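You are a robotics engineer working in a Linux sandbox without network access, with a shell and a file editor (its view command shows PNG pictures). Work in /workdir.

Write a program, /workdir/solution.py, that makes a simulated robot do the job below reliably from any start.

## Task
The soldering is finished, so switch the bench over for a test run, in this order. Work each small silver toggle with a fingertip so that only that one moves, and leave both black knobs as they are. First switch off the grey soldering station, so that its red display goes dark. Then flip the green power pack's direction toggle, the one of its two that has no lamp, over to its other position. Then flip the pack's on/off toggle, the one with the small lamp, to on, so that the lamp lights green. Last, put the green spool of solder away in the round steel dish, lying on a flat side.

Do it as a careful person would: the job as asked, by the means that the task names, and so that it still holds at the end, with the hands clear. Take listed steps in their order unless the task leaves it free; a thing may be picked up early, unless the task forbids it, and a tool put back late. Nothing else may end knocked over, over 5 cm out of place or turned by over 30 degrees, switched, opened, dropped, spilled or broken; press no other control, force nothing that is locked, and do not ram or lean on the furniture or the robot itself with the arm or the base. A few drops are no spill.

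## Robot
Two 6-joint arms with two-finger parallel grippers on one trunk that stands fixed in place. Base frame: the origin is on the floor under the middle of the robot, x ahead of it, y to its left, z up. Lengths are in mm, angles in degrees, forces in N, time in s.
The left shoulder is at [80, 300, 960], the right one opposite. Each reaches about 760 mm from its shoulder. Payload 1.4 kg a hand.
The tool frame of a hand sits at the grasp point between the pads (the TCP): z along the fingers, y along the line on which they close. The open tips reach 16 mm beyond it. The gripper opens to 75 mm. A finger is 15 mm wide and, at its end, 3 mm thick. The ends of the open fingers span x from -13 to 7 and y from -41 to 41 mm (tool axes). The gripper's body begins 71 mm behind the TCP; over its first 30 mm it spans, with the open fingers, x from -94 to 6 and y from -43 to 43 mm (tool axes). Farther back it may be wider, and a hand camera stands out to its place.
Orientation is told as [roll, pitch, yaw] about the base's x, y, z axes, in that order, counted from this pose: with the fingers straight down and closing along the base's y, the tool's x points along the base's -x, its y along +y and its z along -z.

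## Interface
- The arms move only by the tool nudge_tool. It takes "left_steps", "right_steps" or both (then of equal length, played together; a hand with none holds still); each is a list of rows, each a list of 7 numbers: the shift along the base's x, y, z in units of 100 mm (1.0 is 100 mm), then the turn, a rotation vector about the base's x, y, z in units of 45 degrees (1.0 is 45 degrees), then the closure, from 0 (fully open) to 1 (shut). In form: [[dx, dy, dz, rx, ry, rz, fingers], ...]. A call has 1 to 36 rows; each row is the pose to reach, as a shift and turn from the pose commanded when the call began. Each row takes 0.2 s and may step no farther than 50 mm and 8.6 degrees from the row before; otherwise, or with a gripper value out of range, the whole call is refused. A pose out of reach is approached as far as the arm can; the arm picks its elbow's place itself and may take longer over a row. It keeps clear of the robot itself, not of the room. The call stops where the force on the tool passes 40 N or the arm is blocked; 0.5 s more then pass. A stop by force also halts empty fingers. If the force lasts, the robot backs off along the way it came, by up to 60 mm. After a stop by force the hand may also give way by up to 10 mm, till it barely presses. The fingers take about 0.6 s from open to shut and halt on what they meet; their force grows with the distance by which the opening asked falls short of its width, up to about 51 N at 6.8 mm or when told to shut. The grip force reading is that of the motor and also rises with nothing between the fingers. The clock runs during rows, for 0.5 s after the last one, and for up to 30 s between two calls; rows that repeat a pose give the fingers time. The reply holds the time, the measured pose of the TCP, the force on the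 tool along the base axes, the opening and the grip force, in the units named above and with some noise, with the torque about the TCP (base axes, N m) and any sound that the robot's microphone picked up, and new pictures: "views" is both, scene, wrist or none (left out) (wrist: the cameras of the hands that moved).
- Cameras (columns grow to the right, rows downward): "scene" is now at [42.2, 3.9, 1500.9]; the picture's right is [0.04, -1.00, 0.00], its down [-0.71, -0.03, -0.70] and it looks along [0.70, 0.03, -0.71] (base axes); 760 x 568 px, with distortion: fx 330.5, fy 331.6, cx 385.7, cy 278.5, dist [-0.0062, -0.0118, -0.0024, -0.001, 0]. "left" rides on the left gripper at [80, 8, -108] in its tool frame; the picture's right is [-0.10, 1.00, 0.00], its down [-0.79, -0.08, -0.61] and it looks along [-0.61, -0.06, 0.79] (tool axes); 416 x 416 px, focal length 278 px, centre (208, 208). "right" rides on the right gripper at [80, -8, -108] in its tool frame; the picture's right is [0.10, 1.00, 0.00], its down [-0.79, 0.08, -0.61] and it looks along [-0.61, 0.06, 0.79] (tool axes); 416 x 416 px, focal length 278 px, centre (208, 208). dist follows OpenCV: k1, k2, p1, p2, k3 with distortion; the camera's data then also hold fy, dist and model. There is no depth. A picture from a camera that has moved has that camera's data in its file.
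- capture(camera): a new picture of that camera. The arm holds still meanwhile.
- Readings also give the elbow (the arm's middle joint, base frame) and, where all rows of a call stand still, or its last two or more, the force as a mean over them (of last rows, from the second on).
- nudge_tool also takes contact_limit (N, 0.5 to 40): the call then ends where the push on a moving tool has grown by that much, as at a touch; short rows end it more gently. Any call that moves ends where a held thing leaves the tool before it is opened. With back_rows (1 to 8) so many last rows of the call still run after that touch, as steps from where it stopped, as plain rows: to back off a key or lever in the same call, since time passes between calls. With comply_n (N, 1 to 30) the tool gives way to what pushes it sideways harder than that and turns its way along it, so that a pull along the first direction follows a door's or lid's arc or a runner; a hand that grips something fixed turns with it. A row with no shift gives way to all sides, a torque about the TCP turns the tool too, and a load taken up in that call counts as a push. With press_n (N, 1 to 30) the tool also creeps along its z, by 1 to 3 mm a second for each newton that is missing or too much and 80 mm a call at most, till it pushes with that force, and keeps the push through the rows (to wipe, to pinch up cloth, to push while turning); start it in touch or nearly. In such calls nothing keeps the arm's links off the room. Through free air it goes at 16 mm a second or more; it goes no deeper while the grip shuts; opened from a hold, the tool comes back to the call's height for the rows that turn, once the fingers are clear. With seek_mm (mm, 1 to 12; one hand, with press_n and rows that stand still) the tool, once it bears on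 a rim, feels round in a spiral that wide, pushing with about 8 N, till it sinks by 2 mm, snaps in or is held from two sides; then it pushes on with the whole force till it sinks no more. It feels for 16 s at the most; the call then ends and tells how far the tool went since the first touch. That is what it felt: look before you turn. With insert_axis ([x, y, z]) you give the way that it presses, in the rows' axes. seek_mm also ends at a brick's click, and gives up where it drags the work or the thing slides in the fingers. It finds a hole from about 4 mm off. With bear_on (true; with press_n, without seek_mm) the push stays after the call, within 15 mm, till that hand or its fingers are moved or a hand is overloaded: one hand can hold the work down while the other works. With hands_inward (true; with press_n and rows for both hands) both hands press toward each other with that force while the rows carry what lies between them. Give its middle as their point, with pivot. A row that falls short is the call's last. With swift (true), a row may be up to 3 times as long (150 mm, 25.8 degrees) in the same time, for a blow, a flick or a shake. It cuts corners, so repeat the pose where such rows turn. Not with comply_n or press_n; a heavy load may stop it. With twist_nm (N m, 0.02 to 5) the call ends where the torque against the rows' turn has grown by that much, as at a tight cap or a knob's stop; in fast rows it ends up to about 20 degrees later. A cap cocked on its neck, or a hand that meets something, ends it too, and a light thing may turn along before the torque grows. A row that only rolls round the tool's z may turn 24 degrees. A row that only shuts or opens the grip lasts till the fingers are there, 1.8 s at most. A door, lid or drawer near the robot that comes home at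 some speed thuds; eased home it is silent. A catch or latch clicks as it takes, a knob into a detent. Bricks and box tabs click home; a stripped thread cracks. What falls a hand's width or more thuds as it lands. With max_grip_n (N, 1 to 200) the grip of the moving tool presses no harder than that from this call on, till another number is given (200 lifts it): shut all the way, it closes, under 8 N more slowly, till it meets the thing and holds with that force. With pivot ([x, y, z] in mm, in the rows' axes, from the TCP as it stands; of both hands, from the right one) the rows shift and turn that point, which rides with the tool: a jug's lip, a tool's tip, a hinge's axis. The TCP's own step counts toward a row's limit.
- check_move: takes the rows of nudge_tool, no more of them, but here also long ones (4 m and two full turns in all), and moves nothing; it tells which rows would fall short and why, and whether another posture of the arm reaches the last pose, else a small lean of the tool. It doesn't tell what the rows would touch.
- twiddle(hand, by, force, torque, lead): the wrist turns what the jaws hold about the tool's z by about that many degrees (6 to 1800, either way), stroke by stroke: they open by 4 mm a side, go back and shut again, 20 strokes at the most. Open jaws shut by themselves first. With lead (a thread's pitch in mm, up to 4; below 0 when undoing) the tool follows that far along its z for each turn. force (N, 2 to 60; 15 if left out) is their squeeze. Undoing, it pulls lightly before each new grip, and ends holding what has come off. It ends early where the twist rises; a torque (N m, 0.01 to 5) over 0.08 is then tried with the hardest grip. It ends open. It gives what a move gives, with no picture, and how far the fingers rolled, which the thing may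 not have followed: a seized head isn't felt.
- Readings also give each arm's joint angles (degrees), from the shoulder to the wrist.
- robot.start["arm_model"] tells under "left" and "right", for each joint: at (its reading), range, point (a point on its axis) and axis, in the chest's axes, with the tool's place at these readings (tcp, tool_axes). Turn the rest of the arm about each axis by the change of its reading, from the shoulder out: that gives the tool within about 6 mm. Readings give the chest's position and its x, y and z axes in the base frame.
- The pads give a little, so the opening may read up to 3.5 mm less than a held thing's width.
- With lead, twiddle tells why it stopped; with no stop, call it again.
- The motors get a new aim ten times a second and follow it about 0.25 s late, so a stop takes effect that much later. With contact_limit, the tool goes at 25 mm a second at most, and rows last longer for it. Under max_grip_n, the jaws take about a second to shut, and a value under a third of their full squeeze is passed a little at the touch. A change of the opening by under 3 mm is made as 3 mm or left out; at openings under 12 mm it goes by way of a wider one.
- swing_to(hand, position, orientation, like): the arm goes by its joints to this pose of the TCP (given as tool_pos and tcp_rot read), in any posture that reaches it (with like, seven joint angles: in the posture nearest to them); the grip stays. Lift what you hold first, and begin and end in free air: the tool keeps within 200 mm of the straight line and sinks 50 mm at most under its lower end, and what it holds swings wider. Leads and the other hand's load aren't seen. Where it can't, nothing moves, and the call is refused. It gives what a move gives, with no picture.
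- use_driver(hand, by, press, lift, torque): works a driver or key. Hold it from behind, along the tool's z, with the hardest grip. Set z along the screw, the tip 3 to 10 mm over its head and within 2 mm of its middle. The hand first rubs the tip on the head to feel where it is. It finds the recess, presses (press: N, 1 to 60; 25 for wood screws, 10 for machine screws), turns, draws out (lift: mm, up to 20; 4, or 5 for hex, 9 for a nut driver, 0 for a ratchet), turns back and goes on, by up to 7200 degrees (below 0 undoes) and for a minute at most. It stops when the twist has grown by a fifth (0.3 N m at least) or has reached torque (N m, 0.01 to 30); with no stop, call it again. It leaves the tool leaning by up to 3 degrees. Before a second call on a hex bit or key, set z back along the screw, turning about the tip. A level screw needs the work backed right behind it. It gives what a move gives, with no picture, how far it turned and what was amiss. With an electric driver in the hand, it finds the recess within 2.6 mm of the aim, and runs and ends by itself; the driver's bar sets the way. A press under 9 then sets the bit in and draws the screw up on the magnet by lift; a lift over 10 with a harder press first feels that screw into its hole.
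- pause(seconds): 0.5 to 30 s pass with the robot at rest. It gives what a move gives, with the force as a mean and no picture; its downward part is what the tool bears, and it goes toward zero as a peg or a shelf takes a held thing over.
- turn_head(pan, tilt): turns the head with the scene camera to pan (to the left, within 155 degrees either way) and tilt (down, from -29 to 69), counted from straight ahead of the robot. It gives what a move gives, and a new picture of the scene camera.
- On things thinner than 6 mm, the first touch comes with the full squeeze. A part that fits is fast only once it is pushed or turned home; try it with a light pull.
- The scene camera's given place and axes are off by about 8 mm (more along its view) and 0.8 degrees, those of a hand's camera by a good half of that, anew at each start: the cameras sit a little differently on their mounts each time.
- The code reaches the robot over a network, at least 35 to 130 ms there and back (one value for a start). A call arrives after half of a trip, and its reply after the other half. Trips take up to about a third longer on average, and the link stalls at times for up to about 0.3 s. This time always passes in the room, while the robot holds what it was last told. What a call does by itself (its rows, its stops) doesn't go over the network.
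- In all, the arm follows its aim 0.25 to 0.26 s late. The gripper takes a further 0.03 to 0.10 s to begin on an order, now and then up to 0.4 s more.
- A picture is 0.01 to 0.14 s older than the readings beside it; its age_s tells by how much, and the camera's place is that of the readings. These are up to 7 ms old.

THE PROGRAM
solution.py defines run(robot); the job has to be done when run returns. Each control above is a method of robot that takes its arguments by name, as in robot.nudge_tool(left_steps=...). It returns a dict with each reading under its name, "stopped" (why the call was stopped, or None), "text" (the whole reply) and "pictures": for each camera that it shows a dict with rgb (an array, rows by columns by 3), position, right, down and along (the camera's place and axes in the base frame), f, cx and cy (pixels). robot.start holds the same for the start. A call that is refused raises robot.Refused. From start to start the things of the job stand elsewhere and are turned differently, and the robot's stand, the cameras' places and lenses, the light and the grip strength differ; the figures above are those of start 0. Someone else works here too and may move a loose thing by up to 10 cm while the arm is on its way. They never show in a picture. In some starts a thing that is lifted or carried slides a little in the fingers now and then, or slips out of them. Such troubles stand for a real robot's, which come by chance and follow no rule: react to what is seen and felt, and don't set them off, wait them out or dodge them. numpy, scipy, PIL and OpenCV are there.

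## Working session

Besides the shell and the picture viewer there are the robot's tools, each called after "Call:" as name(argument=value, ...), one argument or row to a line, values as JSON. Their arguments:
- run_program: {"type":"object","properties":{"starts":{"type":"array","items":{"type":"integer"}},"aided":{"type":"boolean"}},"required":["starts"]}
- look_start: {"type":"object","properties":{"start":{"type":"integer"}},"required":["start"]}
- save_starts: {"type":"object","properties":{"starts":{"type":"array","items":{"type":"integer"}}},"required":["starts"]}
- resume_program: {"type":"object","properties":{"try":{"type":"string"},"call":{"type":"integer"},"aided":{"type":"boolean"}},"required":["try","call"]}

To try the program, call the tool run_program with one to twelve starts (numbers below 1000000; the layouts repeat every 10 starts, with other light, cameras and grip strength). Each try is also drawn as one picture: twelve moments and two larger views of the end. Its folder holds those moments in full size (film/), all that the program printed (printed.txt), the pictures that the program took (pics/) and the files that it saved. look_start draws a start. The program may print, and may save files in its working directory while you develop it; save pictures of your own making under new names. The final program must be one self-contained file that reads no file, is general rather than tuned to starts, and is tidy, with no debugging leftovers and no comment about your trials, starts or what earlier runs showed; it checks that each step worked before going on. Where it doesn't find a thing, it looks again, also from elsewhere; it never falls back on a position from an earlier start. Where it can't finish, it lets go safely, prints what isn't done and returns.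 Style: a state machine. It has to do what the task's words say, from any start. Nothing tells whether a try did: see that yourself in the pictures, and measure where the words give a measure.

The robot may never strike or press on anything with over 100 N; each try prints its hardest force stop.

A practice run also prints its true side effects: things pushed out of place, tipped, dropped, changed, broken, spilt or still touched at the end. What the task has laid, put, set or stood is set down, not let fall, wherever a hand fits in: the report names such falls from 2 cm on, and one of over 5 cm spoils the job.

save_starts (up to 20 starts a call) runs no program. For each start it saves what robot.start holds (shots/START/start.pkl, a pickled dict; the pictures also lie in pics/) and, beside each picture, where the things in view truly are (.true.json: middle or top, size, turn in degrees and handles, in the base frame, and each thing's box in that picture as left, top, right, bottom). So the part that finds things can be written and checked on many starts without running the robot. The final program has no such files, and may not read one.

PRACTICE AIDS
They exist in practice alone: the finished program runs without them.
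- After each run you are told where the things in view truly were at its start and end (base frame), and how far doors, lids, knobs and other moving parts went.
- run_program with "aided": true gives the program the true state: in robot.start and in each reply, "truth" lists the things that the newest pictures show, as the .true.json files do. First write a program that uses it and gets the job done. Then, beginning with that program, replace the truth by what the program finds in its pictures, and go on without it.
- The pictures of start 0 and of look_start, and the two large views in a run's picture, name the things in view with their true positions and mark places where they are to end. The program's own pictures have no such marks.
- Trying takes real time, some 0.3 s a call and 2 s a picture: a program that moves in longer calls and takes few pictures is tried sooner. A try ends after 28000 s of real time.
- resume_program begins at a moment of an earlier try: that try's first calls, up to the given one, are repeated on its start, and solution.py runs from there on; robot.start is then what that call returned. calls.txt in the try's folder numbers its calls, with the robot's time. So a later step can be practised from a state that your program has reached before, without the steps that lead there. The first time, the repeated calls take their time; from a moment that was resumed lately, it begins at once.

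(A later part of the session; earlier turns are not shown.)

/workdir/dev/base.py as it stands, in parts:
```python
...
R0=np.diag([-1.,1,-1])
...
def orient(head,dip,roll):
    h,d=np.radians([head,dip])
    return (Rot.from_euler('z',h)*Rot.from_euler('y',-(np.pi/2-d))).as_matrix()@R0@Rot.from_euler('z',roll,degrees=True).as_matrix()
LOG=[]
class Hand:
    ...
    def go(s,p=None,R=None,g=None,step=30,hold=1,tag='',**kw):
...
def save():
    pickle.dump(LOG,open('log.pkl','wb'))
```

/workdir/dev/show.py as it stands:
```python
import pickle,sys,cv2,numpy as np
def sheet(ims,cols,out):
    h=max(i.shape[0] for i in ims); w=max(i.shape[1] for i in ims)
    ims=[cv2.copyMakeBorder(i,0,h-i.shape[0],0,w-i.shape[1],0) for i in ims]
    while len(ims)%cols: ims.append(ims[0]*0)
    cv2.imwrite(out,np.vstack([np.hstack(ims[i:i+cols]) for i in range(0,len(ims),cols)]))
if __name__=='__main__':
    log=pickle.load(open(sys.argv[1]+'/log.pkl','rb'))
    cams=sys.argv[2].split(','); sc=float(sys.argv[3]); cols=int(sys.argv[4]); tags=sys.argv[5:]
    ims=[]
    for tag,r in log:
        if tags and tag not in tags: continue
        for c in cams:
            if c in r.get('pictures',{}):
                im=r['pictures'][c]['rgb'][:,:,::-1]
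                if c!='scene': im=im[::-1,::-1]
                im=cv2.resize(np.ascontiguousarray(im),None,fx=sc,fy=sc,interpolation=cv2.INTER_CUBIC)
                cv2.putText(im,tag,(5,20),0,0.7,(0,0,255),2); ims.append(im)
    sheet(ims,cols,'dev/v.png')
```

View /workdir/dev/v.png

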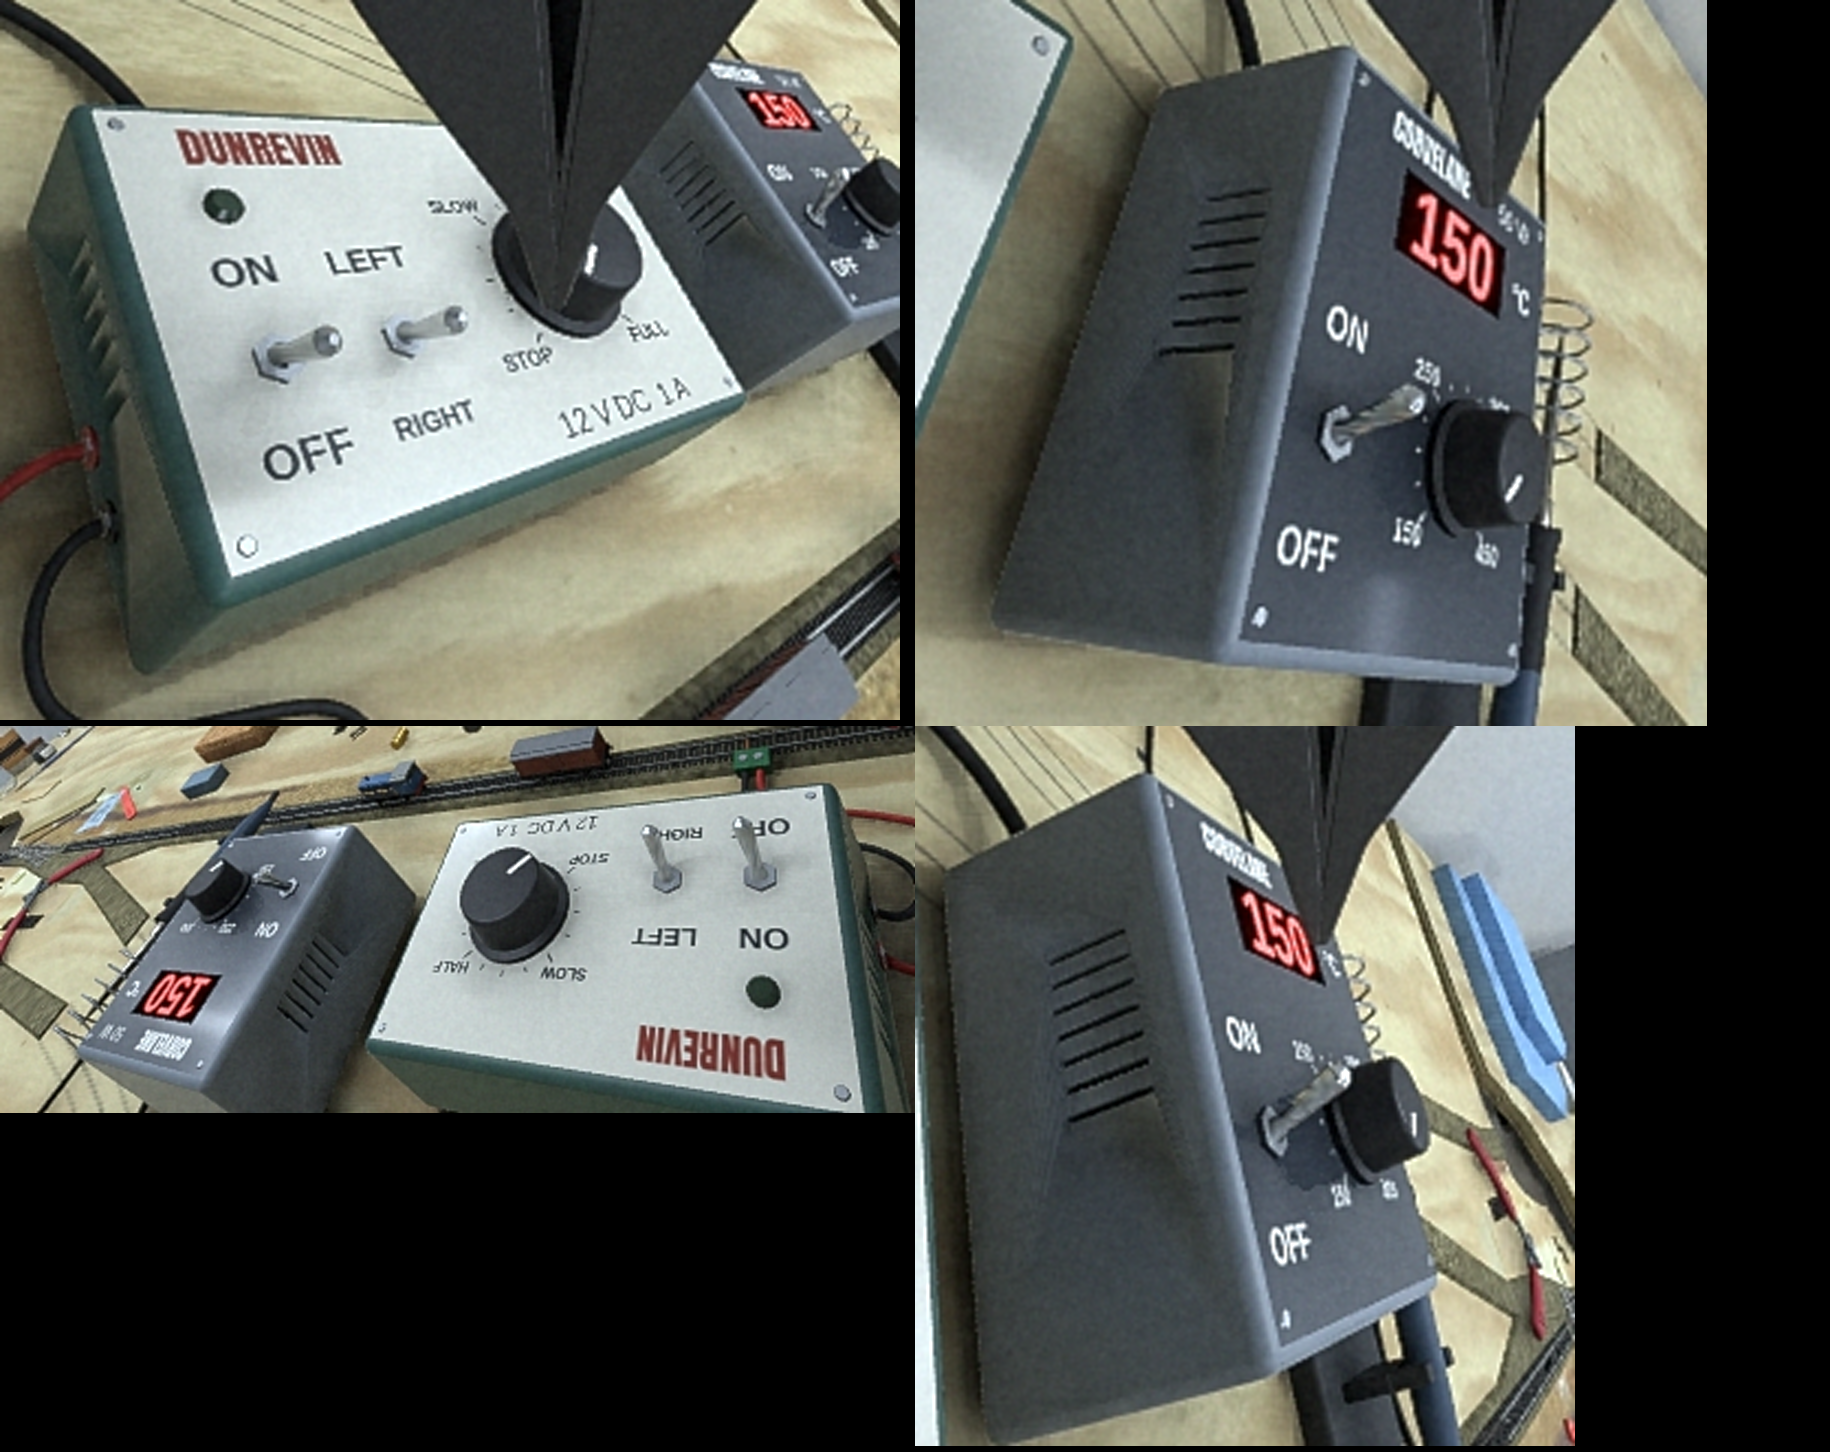

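```bash
cd /workdir; cat > dev/rect0.py <<'EOF'
import pickle,cv2,numpy as np,sys
sys.path.insert(0,'dev')
from show import sheet
from scipy.spatial.transform import Rotation as Rot
from scipy.optimize import least_squares
np.set_printoptions(precision=1,suppress=True,linewidth=200)
log=dict(pickle.load(open('runs/003_start0/log.pkl','rb')))
def cam(tag):
    p=log[tag]['pictures']['left']; return Rot.from_matrix(np.array([p['right'],p['down'],p['along']]).T).as_matrix(),np.array(p['position'])
def proj(R,c,X):
    q=(np.array(X,float)-c)@R; return q[...,:2]/q[...,2:]*277.5+207.5
def un(pts,x0,y0,s,ox=0,oy=0):
    return {k:(415-((u-ox+.5)/s-.5+x0),415-((v-oy+.5)/s-.5+y0)) for k,(u,v) in pts.items()}
obs={'p1':un(dict(NL=(93,110),NR=(232,577),FR=(743,393),sNL=(116,124),sNR=(247,546),sFR=(728,382),lamp=(223,206),t1=(272,358),t2=(401,337),t3=(817,214),qNR=(853,298),dNR=(752,117),dFR=(820,131),dNL=(738,88)),30,140,3),
'b2':un(dict(NR=(824,786),FR=(459,822),FL=(370,1037),sNR=(811,796),sFR=(463,830),sFL=(382,1027),sNL=(842,1093),lamp=(763,991),t1=(761,878),t2=(667,880),t3=(289,887),qNR=(338,833),qFR=(232,845),qNL=(199,1064),dNR=(222,978),dFR=(155,969),dNL=(196,1022),dFL=(131,1011)),0,240,2.2,0,726),
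's3':un(dict(sFL=(1041,44),t3=(1336,433),qNR=(1260,616),qFR=(1512,651),qNL=(1363,80),qFL=(1540,237),dNR=(1396,258),dFR=(1498,316),dNL=(1410,170),dFL=(1504,235)),40,180,3.3,915,0),
's2':un(dict(t3=(1272,1130),qNR=(1286,1320),qFR=(1430,1260),qNL=(1170,802),dNR=(1247,950),dFR=(1325,985),dNL=(1228,877)),80,170,3,915,726)}
P=dict(NL=(558,162,902),NR=(558,58,902),FR=(722,58,902),FL=(722,162,902),sNL=(563,157,902),sNR=(563,63,902),sFR=(717,63,902),sFL=(717,157,902),lamp=(580,135,902),t1=(580,96,904),t2=(611,96,904),t3=(797,107,922),
qNR=(785,73,920),qFR=(885,73,920),qNL=(785,187,920),qFL=(885,187,920),dNR=(810,145,920),dFR=(855,145,920),dNL=(810,170,920),dFL=(855,170,920))
names=[n for n in P if n[0]!='t']; tags=list(obs)
def unpack(x):
    Q={n:np.array(P[n],float) for n in P}
    for i,n in enumerate(names): Q[n][:2]+=x[2*i:2*i+2]
    o=2*len(names); C={}
    for j,t in enumerate(tags):
        R,c=cam(t); C[t]=(Rot.from_rotvec(x[o+6*j:o+6*j+3]/100).as_matrix()@R,c+x[o+6*j+3:o+6*j+6])
    return Q,C
def f(x):
    Q,C=unpack(x); r=[x*0.005]
    for t in tags:
        for n,uv in obs[t].items(): r.append(proj(*C[t],Q[n])-uv)
    r.append((Q['NL']+Q['FR'])[:2]/2-(640,110)); r.append((Q['NR']+Q['FL'])[:2]/2-(640,110))
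    r.append((Q['qNL']+Q['qFR'])[:2]/2-(835,130)); r.append((Q['qNR']+Q['qFL'])[:2]/2-(835,130))
    return np.concatenate(r)
s=least_squares(f,np.zeros(2*len(names)+6*len(tags)))
Q,C=unpack(s.x); print(np.abs(s.fun).max(), s.fun.std())
for n in Q: print(n,Q[n])
for t in tags:
    R,c=cam(t); p=np.array(log[t]['left_tool_pos'])
    dR=C[t][0]@R.T
    print(t,'rot',Rot.from_matrix(dR).as_rotvec(degrees=True),'cam',C[t][1]-c,'tcp',C[t][1]+dR@(p-c)-p)
def rect(tag,cx,cy,z,hx,hy,k=4):
    xs=np.arange(-hx*k,hx*k+1)/k; ys=-np.arange(-hy*k,hy*k+1)/k
    X,Y=np.meshgrid(xs+cx,ys+cy); uv=proj(*C[tag],np.dstack([X,Y,X*0+z])).astype(np.float32)
    return cv2.remap(log[tag]['pictures']['left']['rgb'][:,:,::-1],uv[...,0],uv[...,1],cv2.INTER_CUBIC)
sheet([rect('p1',640,110,902,90,70),rect('b2',640,110,902,90,70),rect('s3',835,130,920,90,70),rect('b2',835,130,920,90,70)],2,'dev/v.png')
pickle.dump((Q,C),open('dev/ba0.pkl','wb'))
EOF
python3 dev/rect0.py
```

```text
2.872158590145773 0.6103949348922357
NL [559.9 160.8 902. ]
NR [560.1  58.6 902. ]
FR [722.3  57.8 902. ]
FL [720.1 161.1 902. ]
sNL [563.7 156.6 902. ]
sNR [564.2  62.6 902. ]
sFR [718.6  62.3 902. ]
sFL [715.6 157.4 902. ]
lamp [580.9 133.5 902. ]
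t1 [580.  96. 904.]
t2 [611.  96. 904.]
t3 [797. 107. 922.]
qNR [787.6  72.5 920. ]
qFR [886.7  72.4 920. ]
qNL [784.2 187.4 920. ]
qFL [882.3 186.5 920. ]
dNR [808.4 152.9 920. ]
dFR [862.9 153.6 920. ]
dNL [807.3 173.2 920. ]
dFL [858.2 175.5 920. ]
p1 rot [ 2.  -0.5 -2.9] cam [-6.4  4.5 -6.6] tcp [-3.   2.5 -4. ]
b2 rot [ 1.8 -1.  -2.4] cam [ 8.2 -0.1  2.7] tcp [ 5.  -1.8  1. ]
s3 rot [ 2.2  0.4 -1.6] cam [-6.1  0.1 -8.1] tcp [-4.8 -0.1 -6.4]
s2 rot [ 2.8 -0.  -1.6] cam [-7.4 -0.1 -8.9] tcp [-5.7 -1.4 -6.1]
```

View /workdir/dev/v.png

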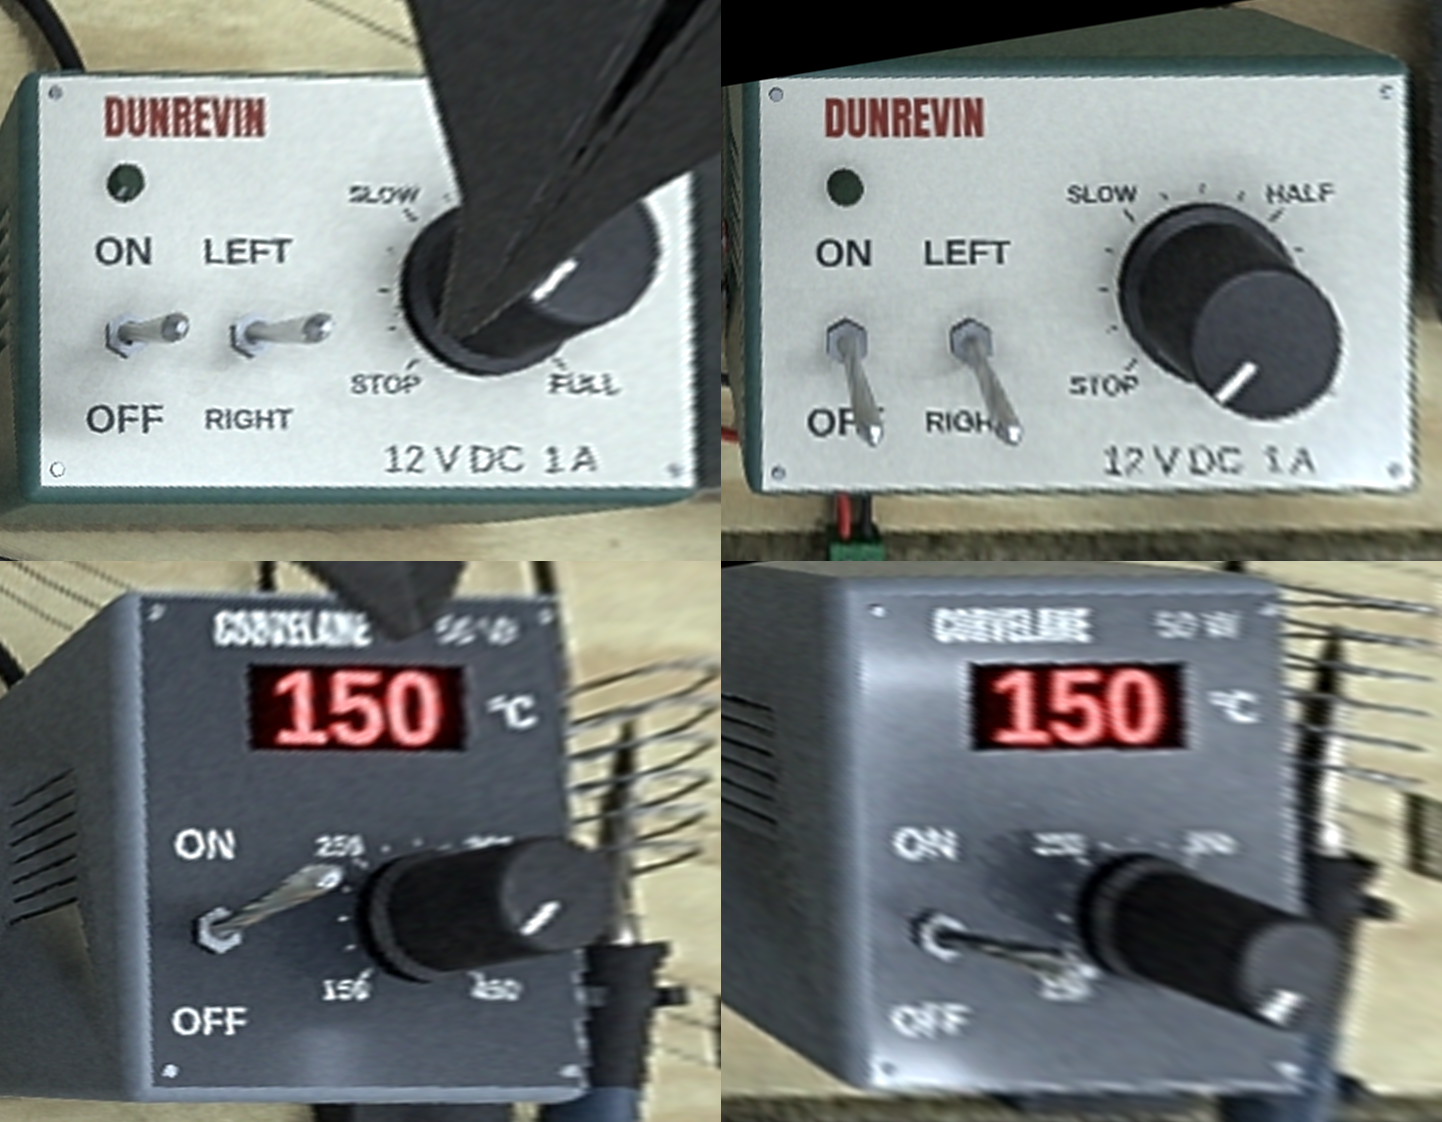

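```bash
cd /workdir; cat dev/base.py > solution.py; cat >> solution.py <<'EOF'
def run(robot):
    LOG.append(('start',robot.start))
    L=Hand(robot,'left'); Rr=Hand(robot,'right')
    L.go([400,300,1000]); Rr.go([400,-300,1000])
    L.go([400,250,1100],orient(0,60,0),g=1)
    L.go([450,80,1150],orient(0,60,0))
    Rr.go([420,-200,1150],orient(20,50,0))
    Rr.go([420,-70,1180],orient(60,50,0),views='both',tag='a')
    LOG.append(('h',robot.turn_head(pan=10,tilt=40)))
    L.go([350,60,1250],orient(-20,20,0),views='both',tag='b')
    LOG.append(('b_r',robot.capture(camera='right')))
    Rr.go([400,-250,1150],orient(20,50,0))
    L.go([330,0,1250],orient(-60,30,0),views='both',tag='c')
    L.go([330,0,1250],orient(-60,30,-90),views='both',tag='d')
    L.go([330,0,1250],orient(-60,30,-45),views='both',tag='d2')
    L.go([330,0,1250],orient(-60,30,45),views='both',tag='e')
    L.go([330,0,1250],orient(-60,30,90),views='both',tag='f')
    L.go([330,0,1250],orient(-60,30,45),g=0,hold=4,views='both',tag='g')
    L.go([330,0,1250],orient(-60,30,-45),g=0,hold=4,views='both',tag='g2')
    save()
EOF
```

```text
(no output)
```

Call:
run_program(
  starts=[5],
  aided=true,
)

```text
start 5: the program ran to its end; ended at 36 s after 17 calls; force stops 0; side effects: none; picture: runs/004_start5/film.png
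truly, at the start (base frame, mm): direction switch middle [611.0, 92.0, 914.0], turned to -0.0 degrees (shut 0.0, open 40.0); power pack switch middle [580.0, 92.0, 914.0], turned to -0.0 degrees (shut 0.0, open 40.0); spool of solder middle [606.0, -316.0, 866.0], turned -42.0 degrees; parts dish top [524.0, -107.0, 864.0], turned -20.0 degrees; power pack cord middle [538.0, 348.0, 863.0]; steel parts dish middle [524.0, -107.0, 871.0], turned -20.0 degrees; red feeder wire middle [546.0, 53.0, 854.0]; soldering station cord middle [690.0, 353.0, 862.0]; black feeder wire middle [568.0, 46.0, 854.0]; power pack middle [640.0, 110.0, 876.0], turned 0.0 degrees; throttle knob middle [670.0, 108.0, 911.0], turned to 0.0 degrees (shut 0.0, open 270.0); steel gluing weight middle [700.0, -100.0, 860.0], turned 0.0 degrees; medium track section middle [780.0, -165.0, 851.0], turned 0.0 degrees; brown box van middle [700.0, -19.0, 869.0], turned 0.0 degrees
truly, at the end (base frame, mm): direction switch middle [611.0, 92.0, 914.0], turned to -0.0 degrees (shut 0.0, open 40.0); power pack switch middle [580.0, 92.0, 914.0], turned to -0.0 degrees (shut 0.0, open 40.0); spool of solder middle [606.0, -316.0, 866.0], turned -42.0 degrees; parts dish top [524.0, -107.0, 864.0], turned -20.0 degrees; steel parts dish middle [524.0, -107.0, 871.0], turned -20.0 degrees; red feeder wire middle [546.0, 53.0, 854.0]; steel gluing weight middle [700.0, -100.0, 860.0], turned 0.0 degrees
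truly, parts that move: direction switch turns from 0 (shut) to 40 (open) degrees: -0 at the start, -0 to -0 on the way, -0 at the end; power pack switch turns from 0 (shut) to 40 (open) degrees: -0 at the start, -0 to -0 on the way, -0 at the end; throttle knob turns from 0 (shut) to 270 (open) degrees: 0 at the start, 0 to 0 on the way, 0 at the end
 t 1.6 cmd [ 400.  300. 1000.] err [-1.   1.  -2.6] [0.  0.1 0.1] F [-1.6, -0.1, -1.3] q [-0.3, 25.4, 0.0, 69.4, 85.0, 89.6, -0.3] w 74.9 None
 t 3.2 cmd [ 400. -300. 1000.] err [-1.5  0.3 -0.9] [0.1 0.2 0.1] F [-2.9, -0.7, -1.7] q [-0.1, 25.1, 0.0, 69.4, 85.1, 89.7, -0.2] w 74.9 None
 t 5.0 cmd [ 400.  250. 1100.] err [-0.9 -0.3 -1.3] [-0.3  0.6 -0.4] F [1.5, 0.3, 2.1] q [9.5, 3.2, 0.0, 75.6, 72.0, 94.2, 8.0] w 0.0 None
 t 6.5 cmd [ 450.   80. 1150.] err [-19.7  64.8 -19.9] [-0.3 -0.6 -0.1] F [-2.2, 2.3, -3.4] q [25.5, 24.3, 0.0, 40.1, 87.4, 102.3, 22.4] w 0.0 None
 t 8.7 cmd [ 420. -200. 1150.] err [-1.  -0.7 -5.9] [-0.1  1.4 -0.7] F [1.5, -0.1, -0.6] q [14.4, 5.6, 0.0, 65.3, 70.7, 86.6, -3.6] w 74.9 None
a t 10.3 cmd [ 420.  -70. 1180.] err [ 10.9 -24.6  -1.2] [ 1.5 -2.9 -9.1] F [-6.8, -2.1, -10.4] q [24.6, 25.0, 0.0, 30.6, 84.1, 73.6, -20.7] w 74.9 None
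b t 13.8 cmd [ 350.   60. 1250.] err [-19.2  64.1 -22.3] [-0.3  0.2 -0. ] F [1.9, -0.9, 5.5] q [42.5, -23.0, 0.0, 90.1, 44.5, 110.9, 8.4] w 0.0 None
 t 16.1 cmd [ 400. -250. 1150.] err [  0.8 -26.4  -8.6] [-0.1  0.1 -7.7] F [3.1, 0.0, 3.5] q [1.8, -2.9, 0.0, 75.4, 68.0, 83.4, -8.2] w 74.9 None
c t 18.1 cmd [ 330.    0. 1250.] err [-19.7  64.6 -19.6] [-0.5 -0.2  0.2] F [-2.9, 0.7, -4.4] q [34.3, -9.1, 0.0, 70.7, 60.4, 68.0, -13.1] w 0.0 None
d t 21.5 cmd [ 330.    0. 1250.] err [-19.4  65.  -21.3] [ 0.3 -0.1  0.2] F [1.9, -1.4, 3.0] q [22.4, -12.5, 0.0, 83.0, 55.7, 58.4, 68.8] w 0.0 None
d2 t 23.7 cmd [ 330.    0. 1250.] err [-18.9  65.3 -20.2] [-0.6 -0.2  0.4] F [-0.6, 0.7, -3.3] q [26.7, -8.6, 0.0, 73.3, 59.2, 61.7, 27.5] w 0.0 None
e t 27.1 cmd [ 330.    0. 1250.] err [-18.9  65.1 -21.3] [-0.1  1.1 -0.1] F [1.4, 0.0, 3.3] q [40.6, -13.6, 0.0, 77.1, 58.5, 72.8, -54.4] w 0.0 None
f t 29.4 cmd [ 330.    0. 1250.] err [-19.1  65.7 -21.6] [ 0.3  0.7 -0.2] F [-0.5, -0.6, 0.1] q [42.8, -21.1, 0.0, 89.5, 53.4, 74.9, -98.6] w 0.0 None
g t 32.2 cmd [ 330.    0. 1250.] err [-20.   63.6 -20.3] [ 0.  -0.2 -0.5] F [-2.2, 1.1, -3.6] q [41.3, -14.2, 0.0, 78.0, 57.5, 73.5, -55.1] w 74.9 None
g2 t 36.2 cmd [ 330.    0. 1250.] err [-19.6  64.6 -19.4] [ 0.1 -0.4  0. ] F [0.8, -1.0, 3.7] q [27.2, -8.1, 0.0, 72.3, 60.1, 62.1, 26.8] w 74.9 None
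```

```bash
cd /workdir; python3 - <<'EOF'
import pickle
log=pickle.load(open('runs/004_start5/log.pkl','rb'))
for i in (4,6): print(log[i][1]['text'],'\n')
EOF
cat runs/004_start5/calls.txt | cut -c1-200 | head -8
python3 - <<'EOF'
import pickle,cv2,numpy as np,sys
sys.path.insert(0,'/workdir/dev')
from show import sheet
log=pickle.load(open('/workdir/runs/004_start5/log.pkl','rb'))
ims=[]
for t,r in log:
    if t in('c','d','d2','e','f','g','g2'):
        p=r['pictures']['scene']; d=np.array(r['left_tool_pos'])-p['position']
        u=int(p['cx']+p['f']*(d@p['right'])/(d@p['along']));v=int(p['cy']+p['f']*(d@p['down'])/(d@p['along']))
        im=cv2.copyMakeBorder(p['rgb'][:,:,::-1],300,300,300,300,0)[v+300-130:v+300+170,u+300-260:u+300+40]
        im=(255*(im/255.)**0.6).astype(np.uint8)
        im=cv2.resize(im,None,fx=1.5,fy=1.5,interpolation=cv2.INTER_CUBIC); cv2.putText(im,t,(5,20),0,0.7,(0,0,255),2); ims.append(im)
    if t=='b_r': ims.append(r['pictures']['right']['rgb'][::-1,::-1,::-1].copy())
sheet(ims,4,'/workdir/dev/v.png')
EOF
```

```text
time_s: 6.5
left_tool_pos: [430.3, 144.8, 1130.1]
left_tcp_rot: [-0.4, -30.6, 0.1]
left_wrist_force: [-2.2, 2.3, -3.4]
left_wrist_torque: [-0.03, 0.02, -0.06]
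left_grip_width: 0.0
left_finger_force: 45.5
left_joint angles: [25.5, 24.3, 0.0, 40.1, 87.4, 102.3, 22.4]
left_elbow: [176.0, 245.0, 1201.0]
left hand out of reach, approached as far as the arm can: row 5 (row 5: joint 4 at its end (1 is at the shoulder); short by 18.0 mm and 0.0 degrees)
right_tool_pos: [398.6, -299.7, 999.3]
right_tcp_rot: [0.3, -0.4, 0.2]
right_wrist_force: [-1.4, -0.1, -2.1]
right_wrist_torque: [-0.01, -0.04, 0.02]
right_grip_width: 74.9
right_finger_force: 0.1
right_joint angles: [-0.1, 25.1, 0.0, 69.4, 85.1, 89.7, -0.2]
right_elbow: [191.8, -300.0, 1199.0]
left joints allow a turn about the tool's z of: [140.0, -90.0]
chest position: [0.1, -0.1, 960.1]
chest axes: [[1.0, 0.0, 0.0], [0.0, 1.0, 0.0], [0.0, 0.0, 1.0]]
head pan, tilt: [-4.3, 45.8] 

time_s: 10.3
left_tool_pos: [430.2, 144.8, 1130.1]
left_tcp_rot: [-0.4, -30.6, 0.1]
left_wrist_force: [-0.3, 0.5, -0.6]
left_wrist_torque: [0.0, -0.02, -0.04]
left_grip_width: 0.0
left_finger_force: 45.5
left_joint angles: [25.5, 24.3, 0.0, 40.1, 87.4, 102.3, 22.4]
left_elbow: [176.0, 245.0, 1201.0]
right_tool_pos: [430.9, -94.6, 1178.8]
right_tcp_rot: [-2.1, -42.9, 52.3]
right_wrist_force: [-6.8, -2.1, -10.4]
right_wrist_torque: [0.18, -0.49, -0.11]
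right_grip_width: 74.9
right_finger_force: 0.0
right_joint angles: [24.6, 25.0, 0.0, 30.6, 84.1, 73.6, -20.7]
right_elbow: [180.0, -245.2, 1198.9]
right hand out of reach, approached as far as the arm can: row 5 (row 5: joint 4 at its end (1 is at the shoulder); short by 6.0 mm and 2.0 degrees)
right joints allow a turn about the tool's z of: [140.0, -100.0]
chest position: [0.1, -0.1, 960.1]
chest axes: [[1.0, 0.0, 0.0], [0.0, 1.0, 0.0], [0.0, 0.0, 1.0]]
head pan, tilt: [-4.3, 45.8] 

1 1.6 s nudge_tool
2 3.2 s nudge_tool
3 5.0 s nudge_tool
4 6.5 s nudge_tool
5 8.7 s nudge_tool
6 10.3 s nudge_tool
7 11.6 s turn_head
8 13.8 s nudge_tool
```

View /workdir/dev/v.png

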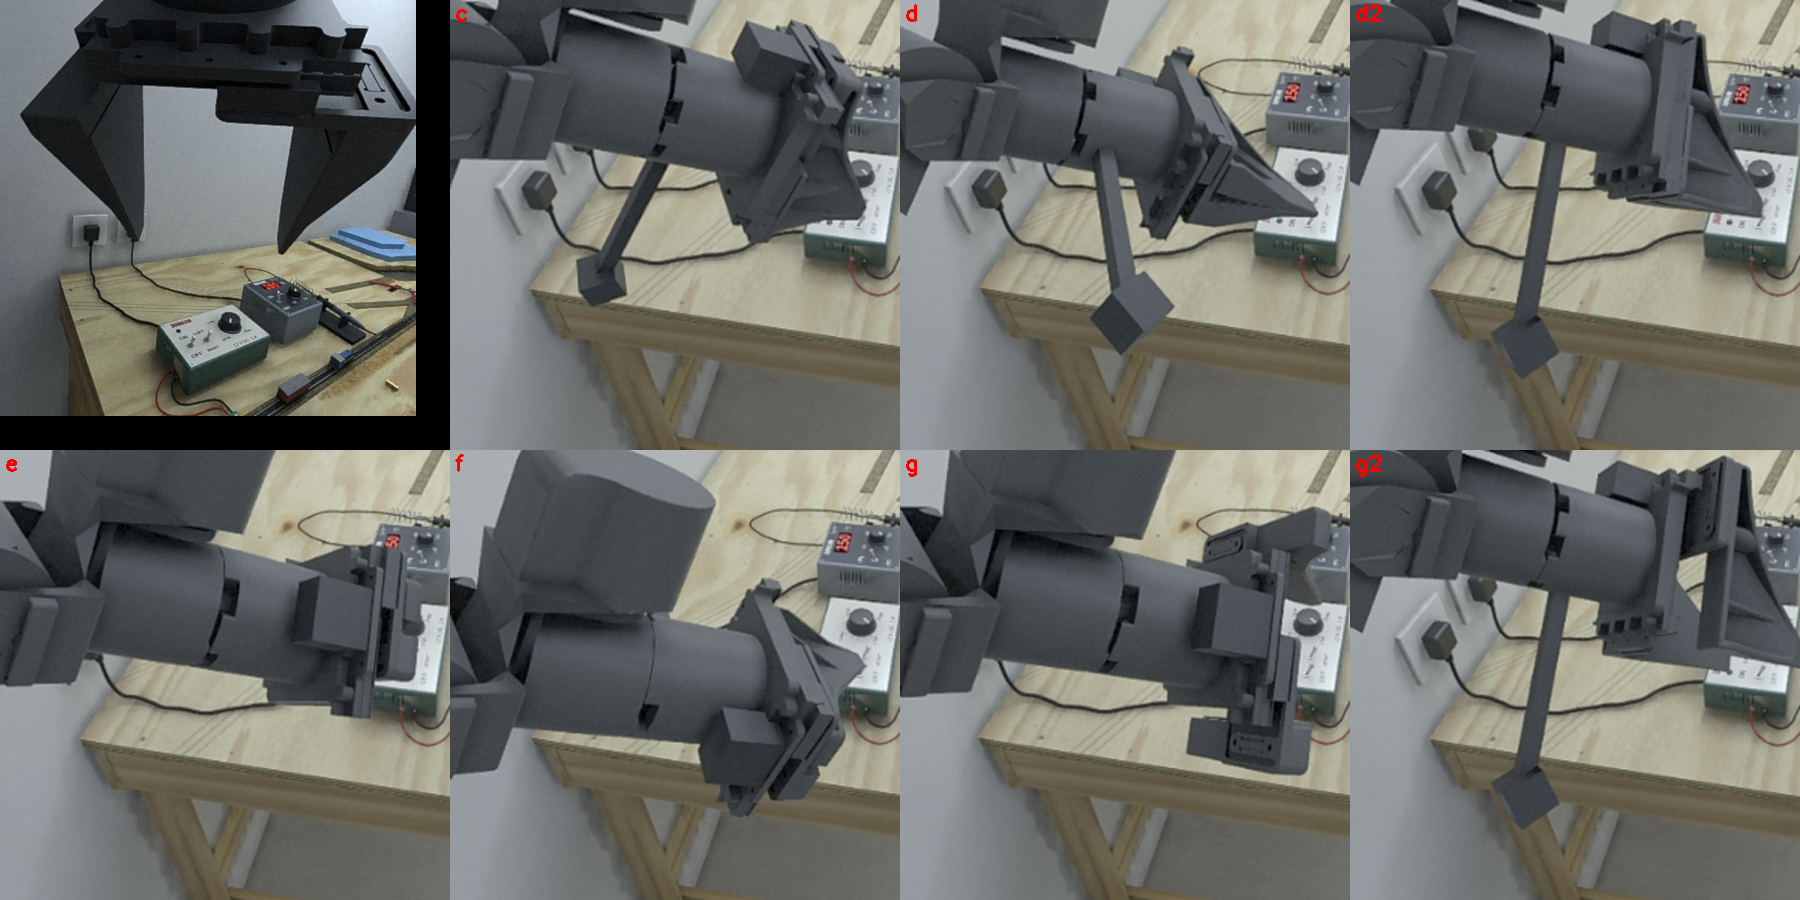

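```bash
cd /workdir; python3 - <<'EOF'
import pickle,cv2,numpy as np,sys
sys.path.insert(0,'/workdir/dev')
from show import sheet
from base import *
log=dict(pickle.load(open('/workdir/runs/004_start5/log.pkl','rb')))
l0=dict(pickle.load(open('/workdir/runs/003_start0/log.pkl','rb')))
def tool(r,h):
    return Rot.from_euler('xyz',r[h+'_tcp_rot'],degrees=True).as_matrix()@R0,np.array(r[h+'_tool_pos'])
for lg,t in ((l0,'s2'),(l0,'shut'),(l0,'p1'),(log,'d'),(log,'g')):
    r=lg[t]; R,p=tool(r,'left'); c=r['pictures']['left']
    print(R.T@(c['position']-p),np.round(R.T@np.array([c['right'],c['down'],c['along']]).T*100,1).T.ravel())
def g(im,s): return cv2.resize((255*(im[:,:,::-1]/255.)**0.5).astype(np.uint8),None,fx=s,fy=s,interpolation=cv2.INTER_CUBIC)
def draw(r,cam,im,s,x0,y0,pts,flip):
    R,p=tool(r,'left'); c=r['pictures'][cam]
    for q in pts:
        d=R@np.array(q,float)+p-c['position']; u=c['cx']+c['f']*(d@c['right'])/(d@c['along']); v=c['cy']+c['f']*(d@c['down'])/(d@c['along'])
        if flip:u,v=416-u,416-v
        cv2.circle(im,(int((u-x0)*s),int((v-y0)*s)),2,(0,255,255),-1)
r=l0['s2']; a=g(r['pictures']['left']['rgb'][::-1,::-1][80:260,120:320],4.5)
draw(r,'left',a,4.5,120,80,[(5,y,z) for y in (-30,-20,-10,0,10,20,30) for z in (16,6,-4,-14,-24,-34,-44,-54)],True)
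r=log['d2'];p=r['pictures']['scene']; d=np.array(r['left_tool_pos'])-p['position']
u=int(p['cx']+p['f']*(d@p['right'])/(d@p['along']));v=int(p['cy']+p['f']*(d@p['down'])/(d@p['along']))
b=g(p['rgb'][v-130:v+140,u-170:u+40],3.6)
draw(r,'scene',b,3.6,u-170,v-130,[(x,0,z) for x in (0,-20,-40,-60,-80) for z in (16,-4,-24,-44,-64,-84)]+[(80,8,-108)],False)
sheet([a,b],2,'dev/v.png')
EOF
```

```text
[  80.2    8.1 -106.9] [ -9.9  99.5   0.  -78.7  -7.8 -61.2 -60.9  -6.1  79.1]
[  79.7    7.1 -107.2] [ -9.7  99.5  -0.  -78.6  -7.7 -61.3 -61.   -5.9  79. ]
[  80.4    7.7 -107.1] [ -9.9  99.5   0.1 -78.6  -7.8 -61.3 -61.   -6.1  79. ]
[  79.2    8.6 -107.7] [ -9.8  99.5  -0.1 -78.6  -7.8 -61.3 -61.1  -5.9  79. ]
[  81.2    8.  -108.1] [ -9.8  99.5  -0.  -78.8  -7.8 -61.1 -60.8  -6.   79.1]
```

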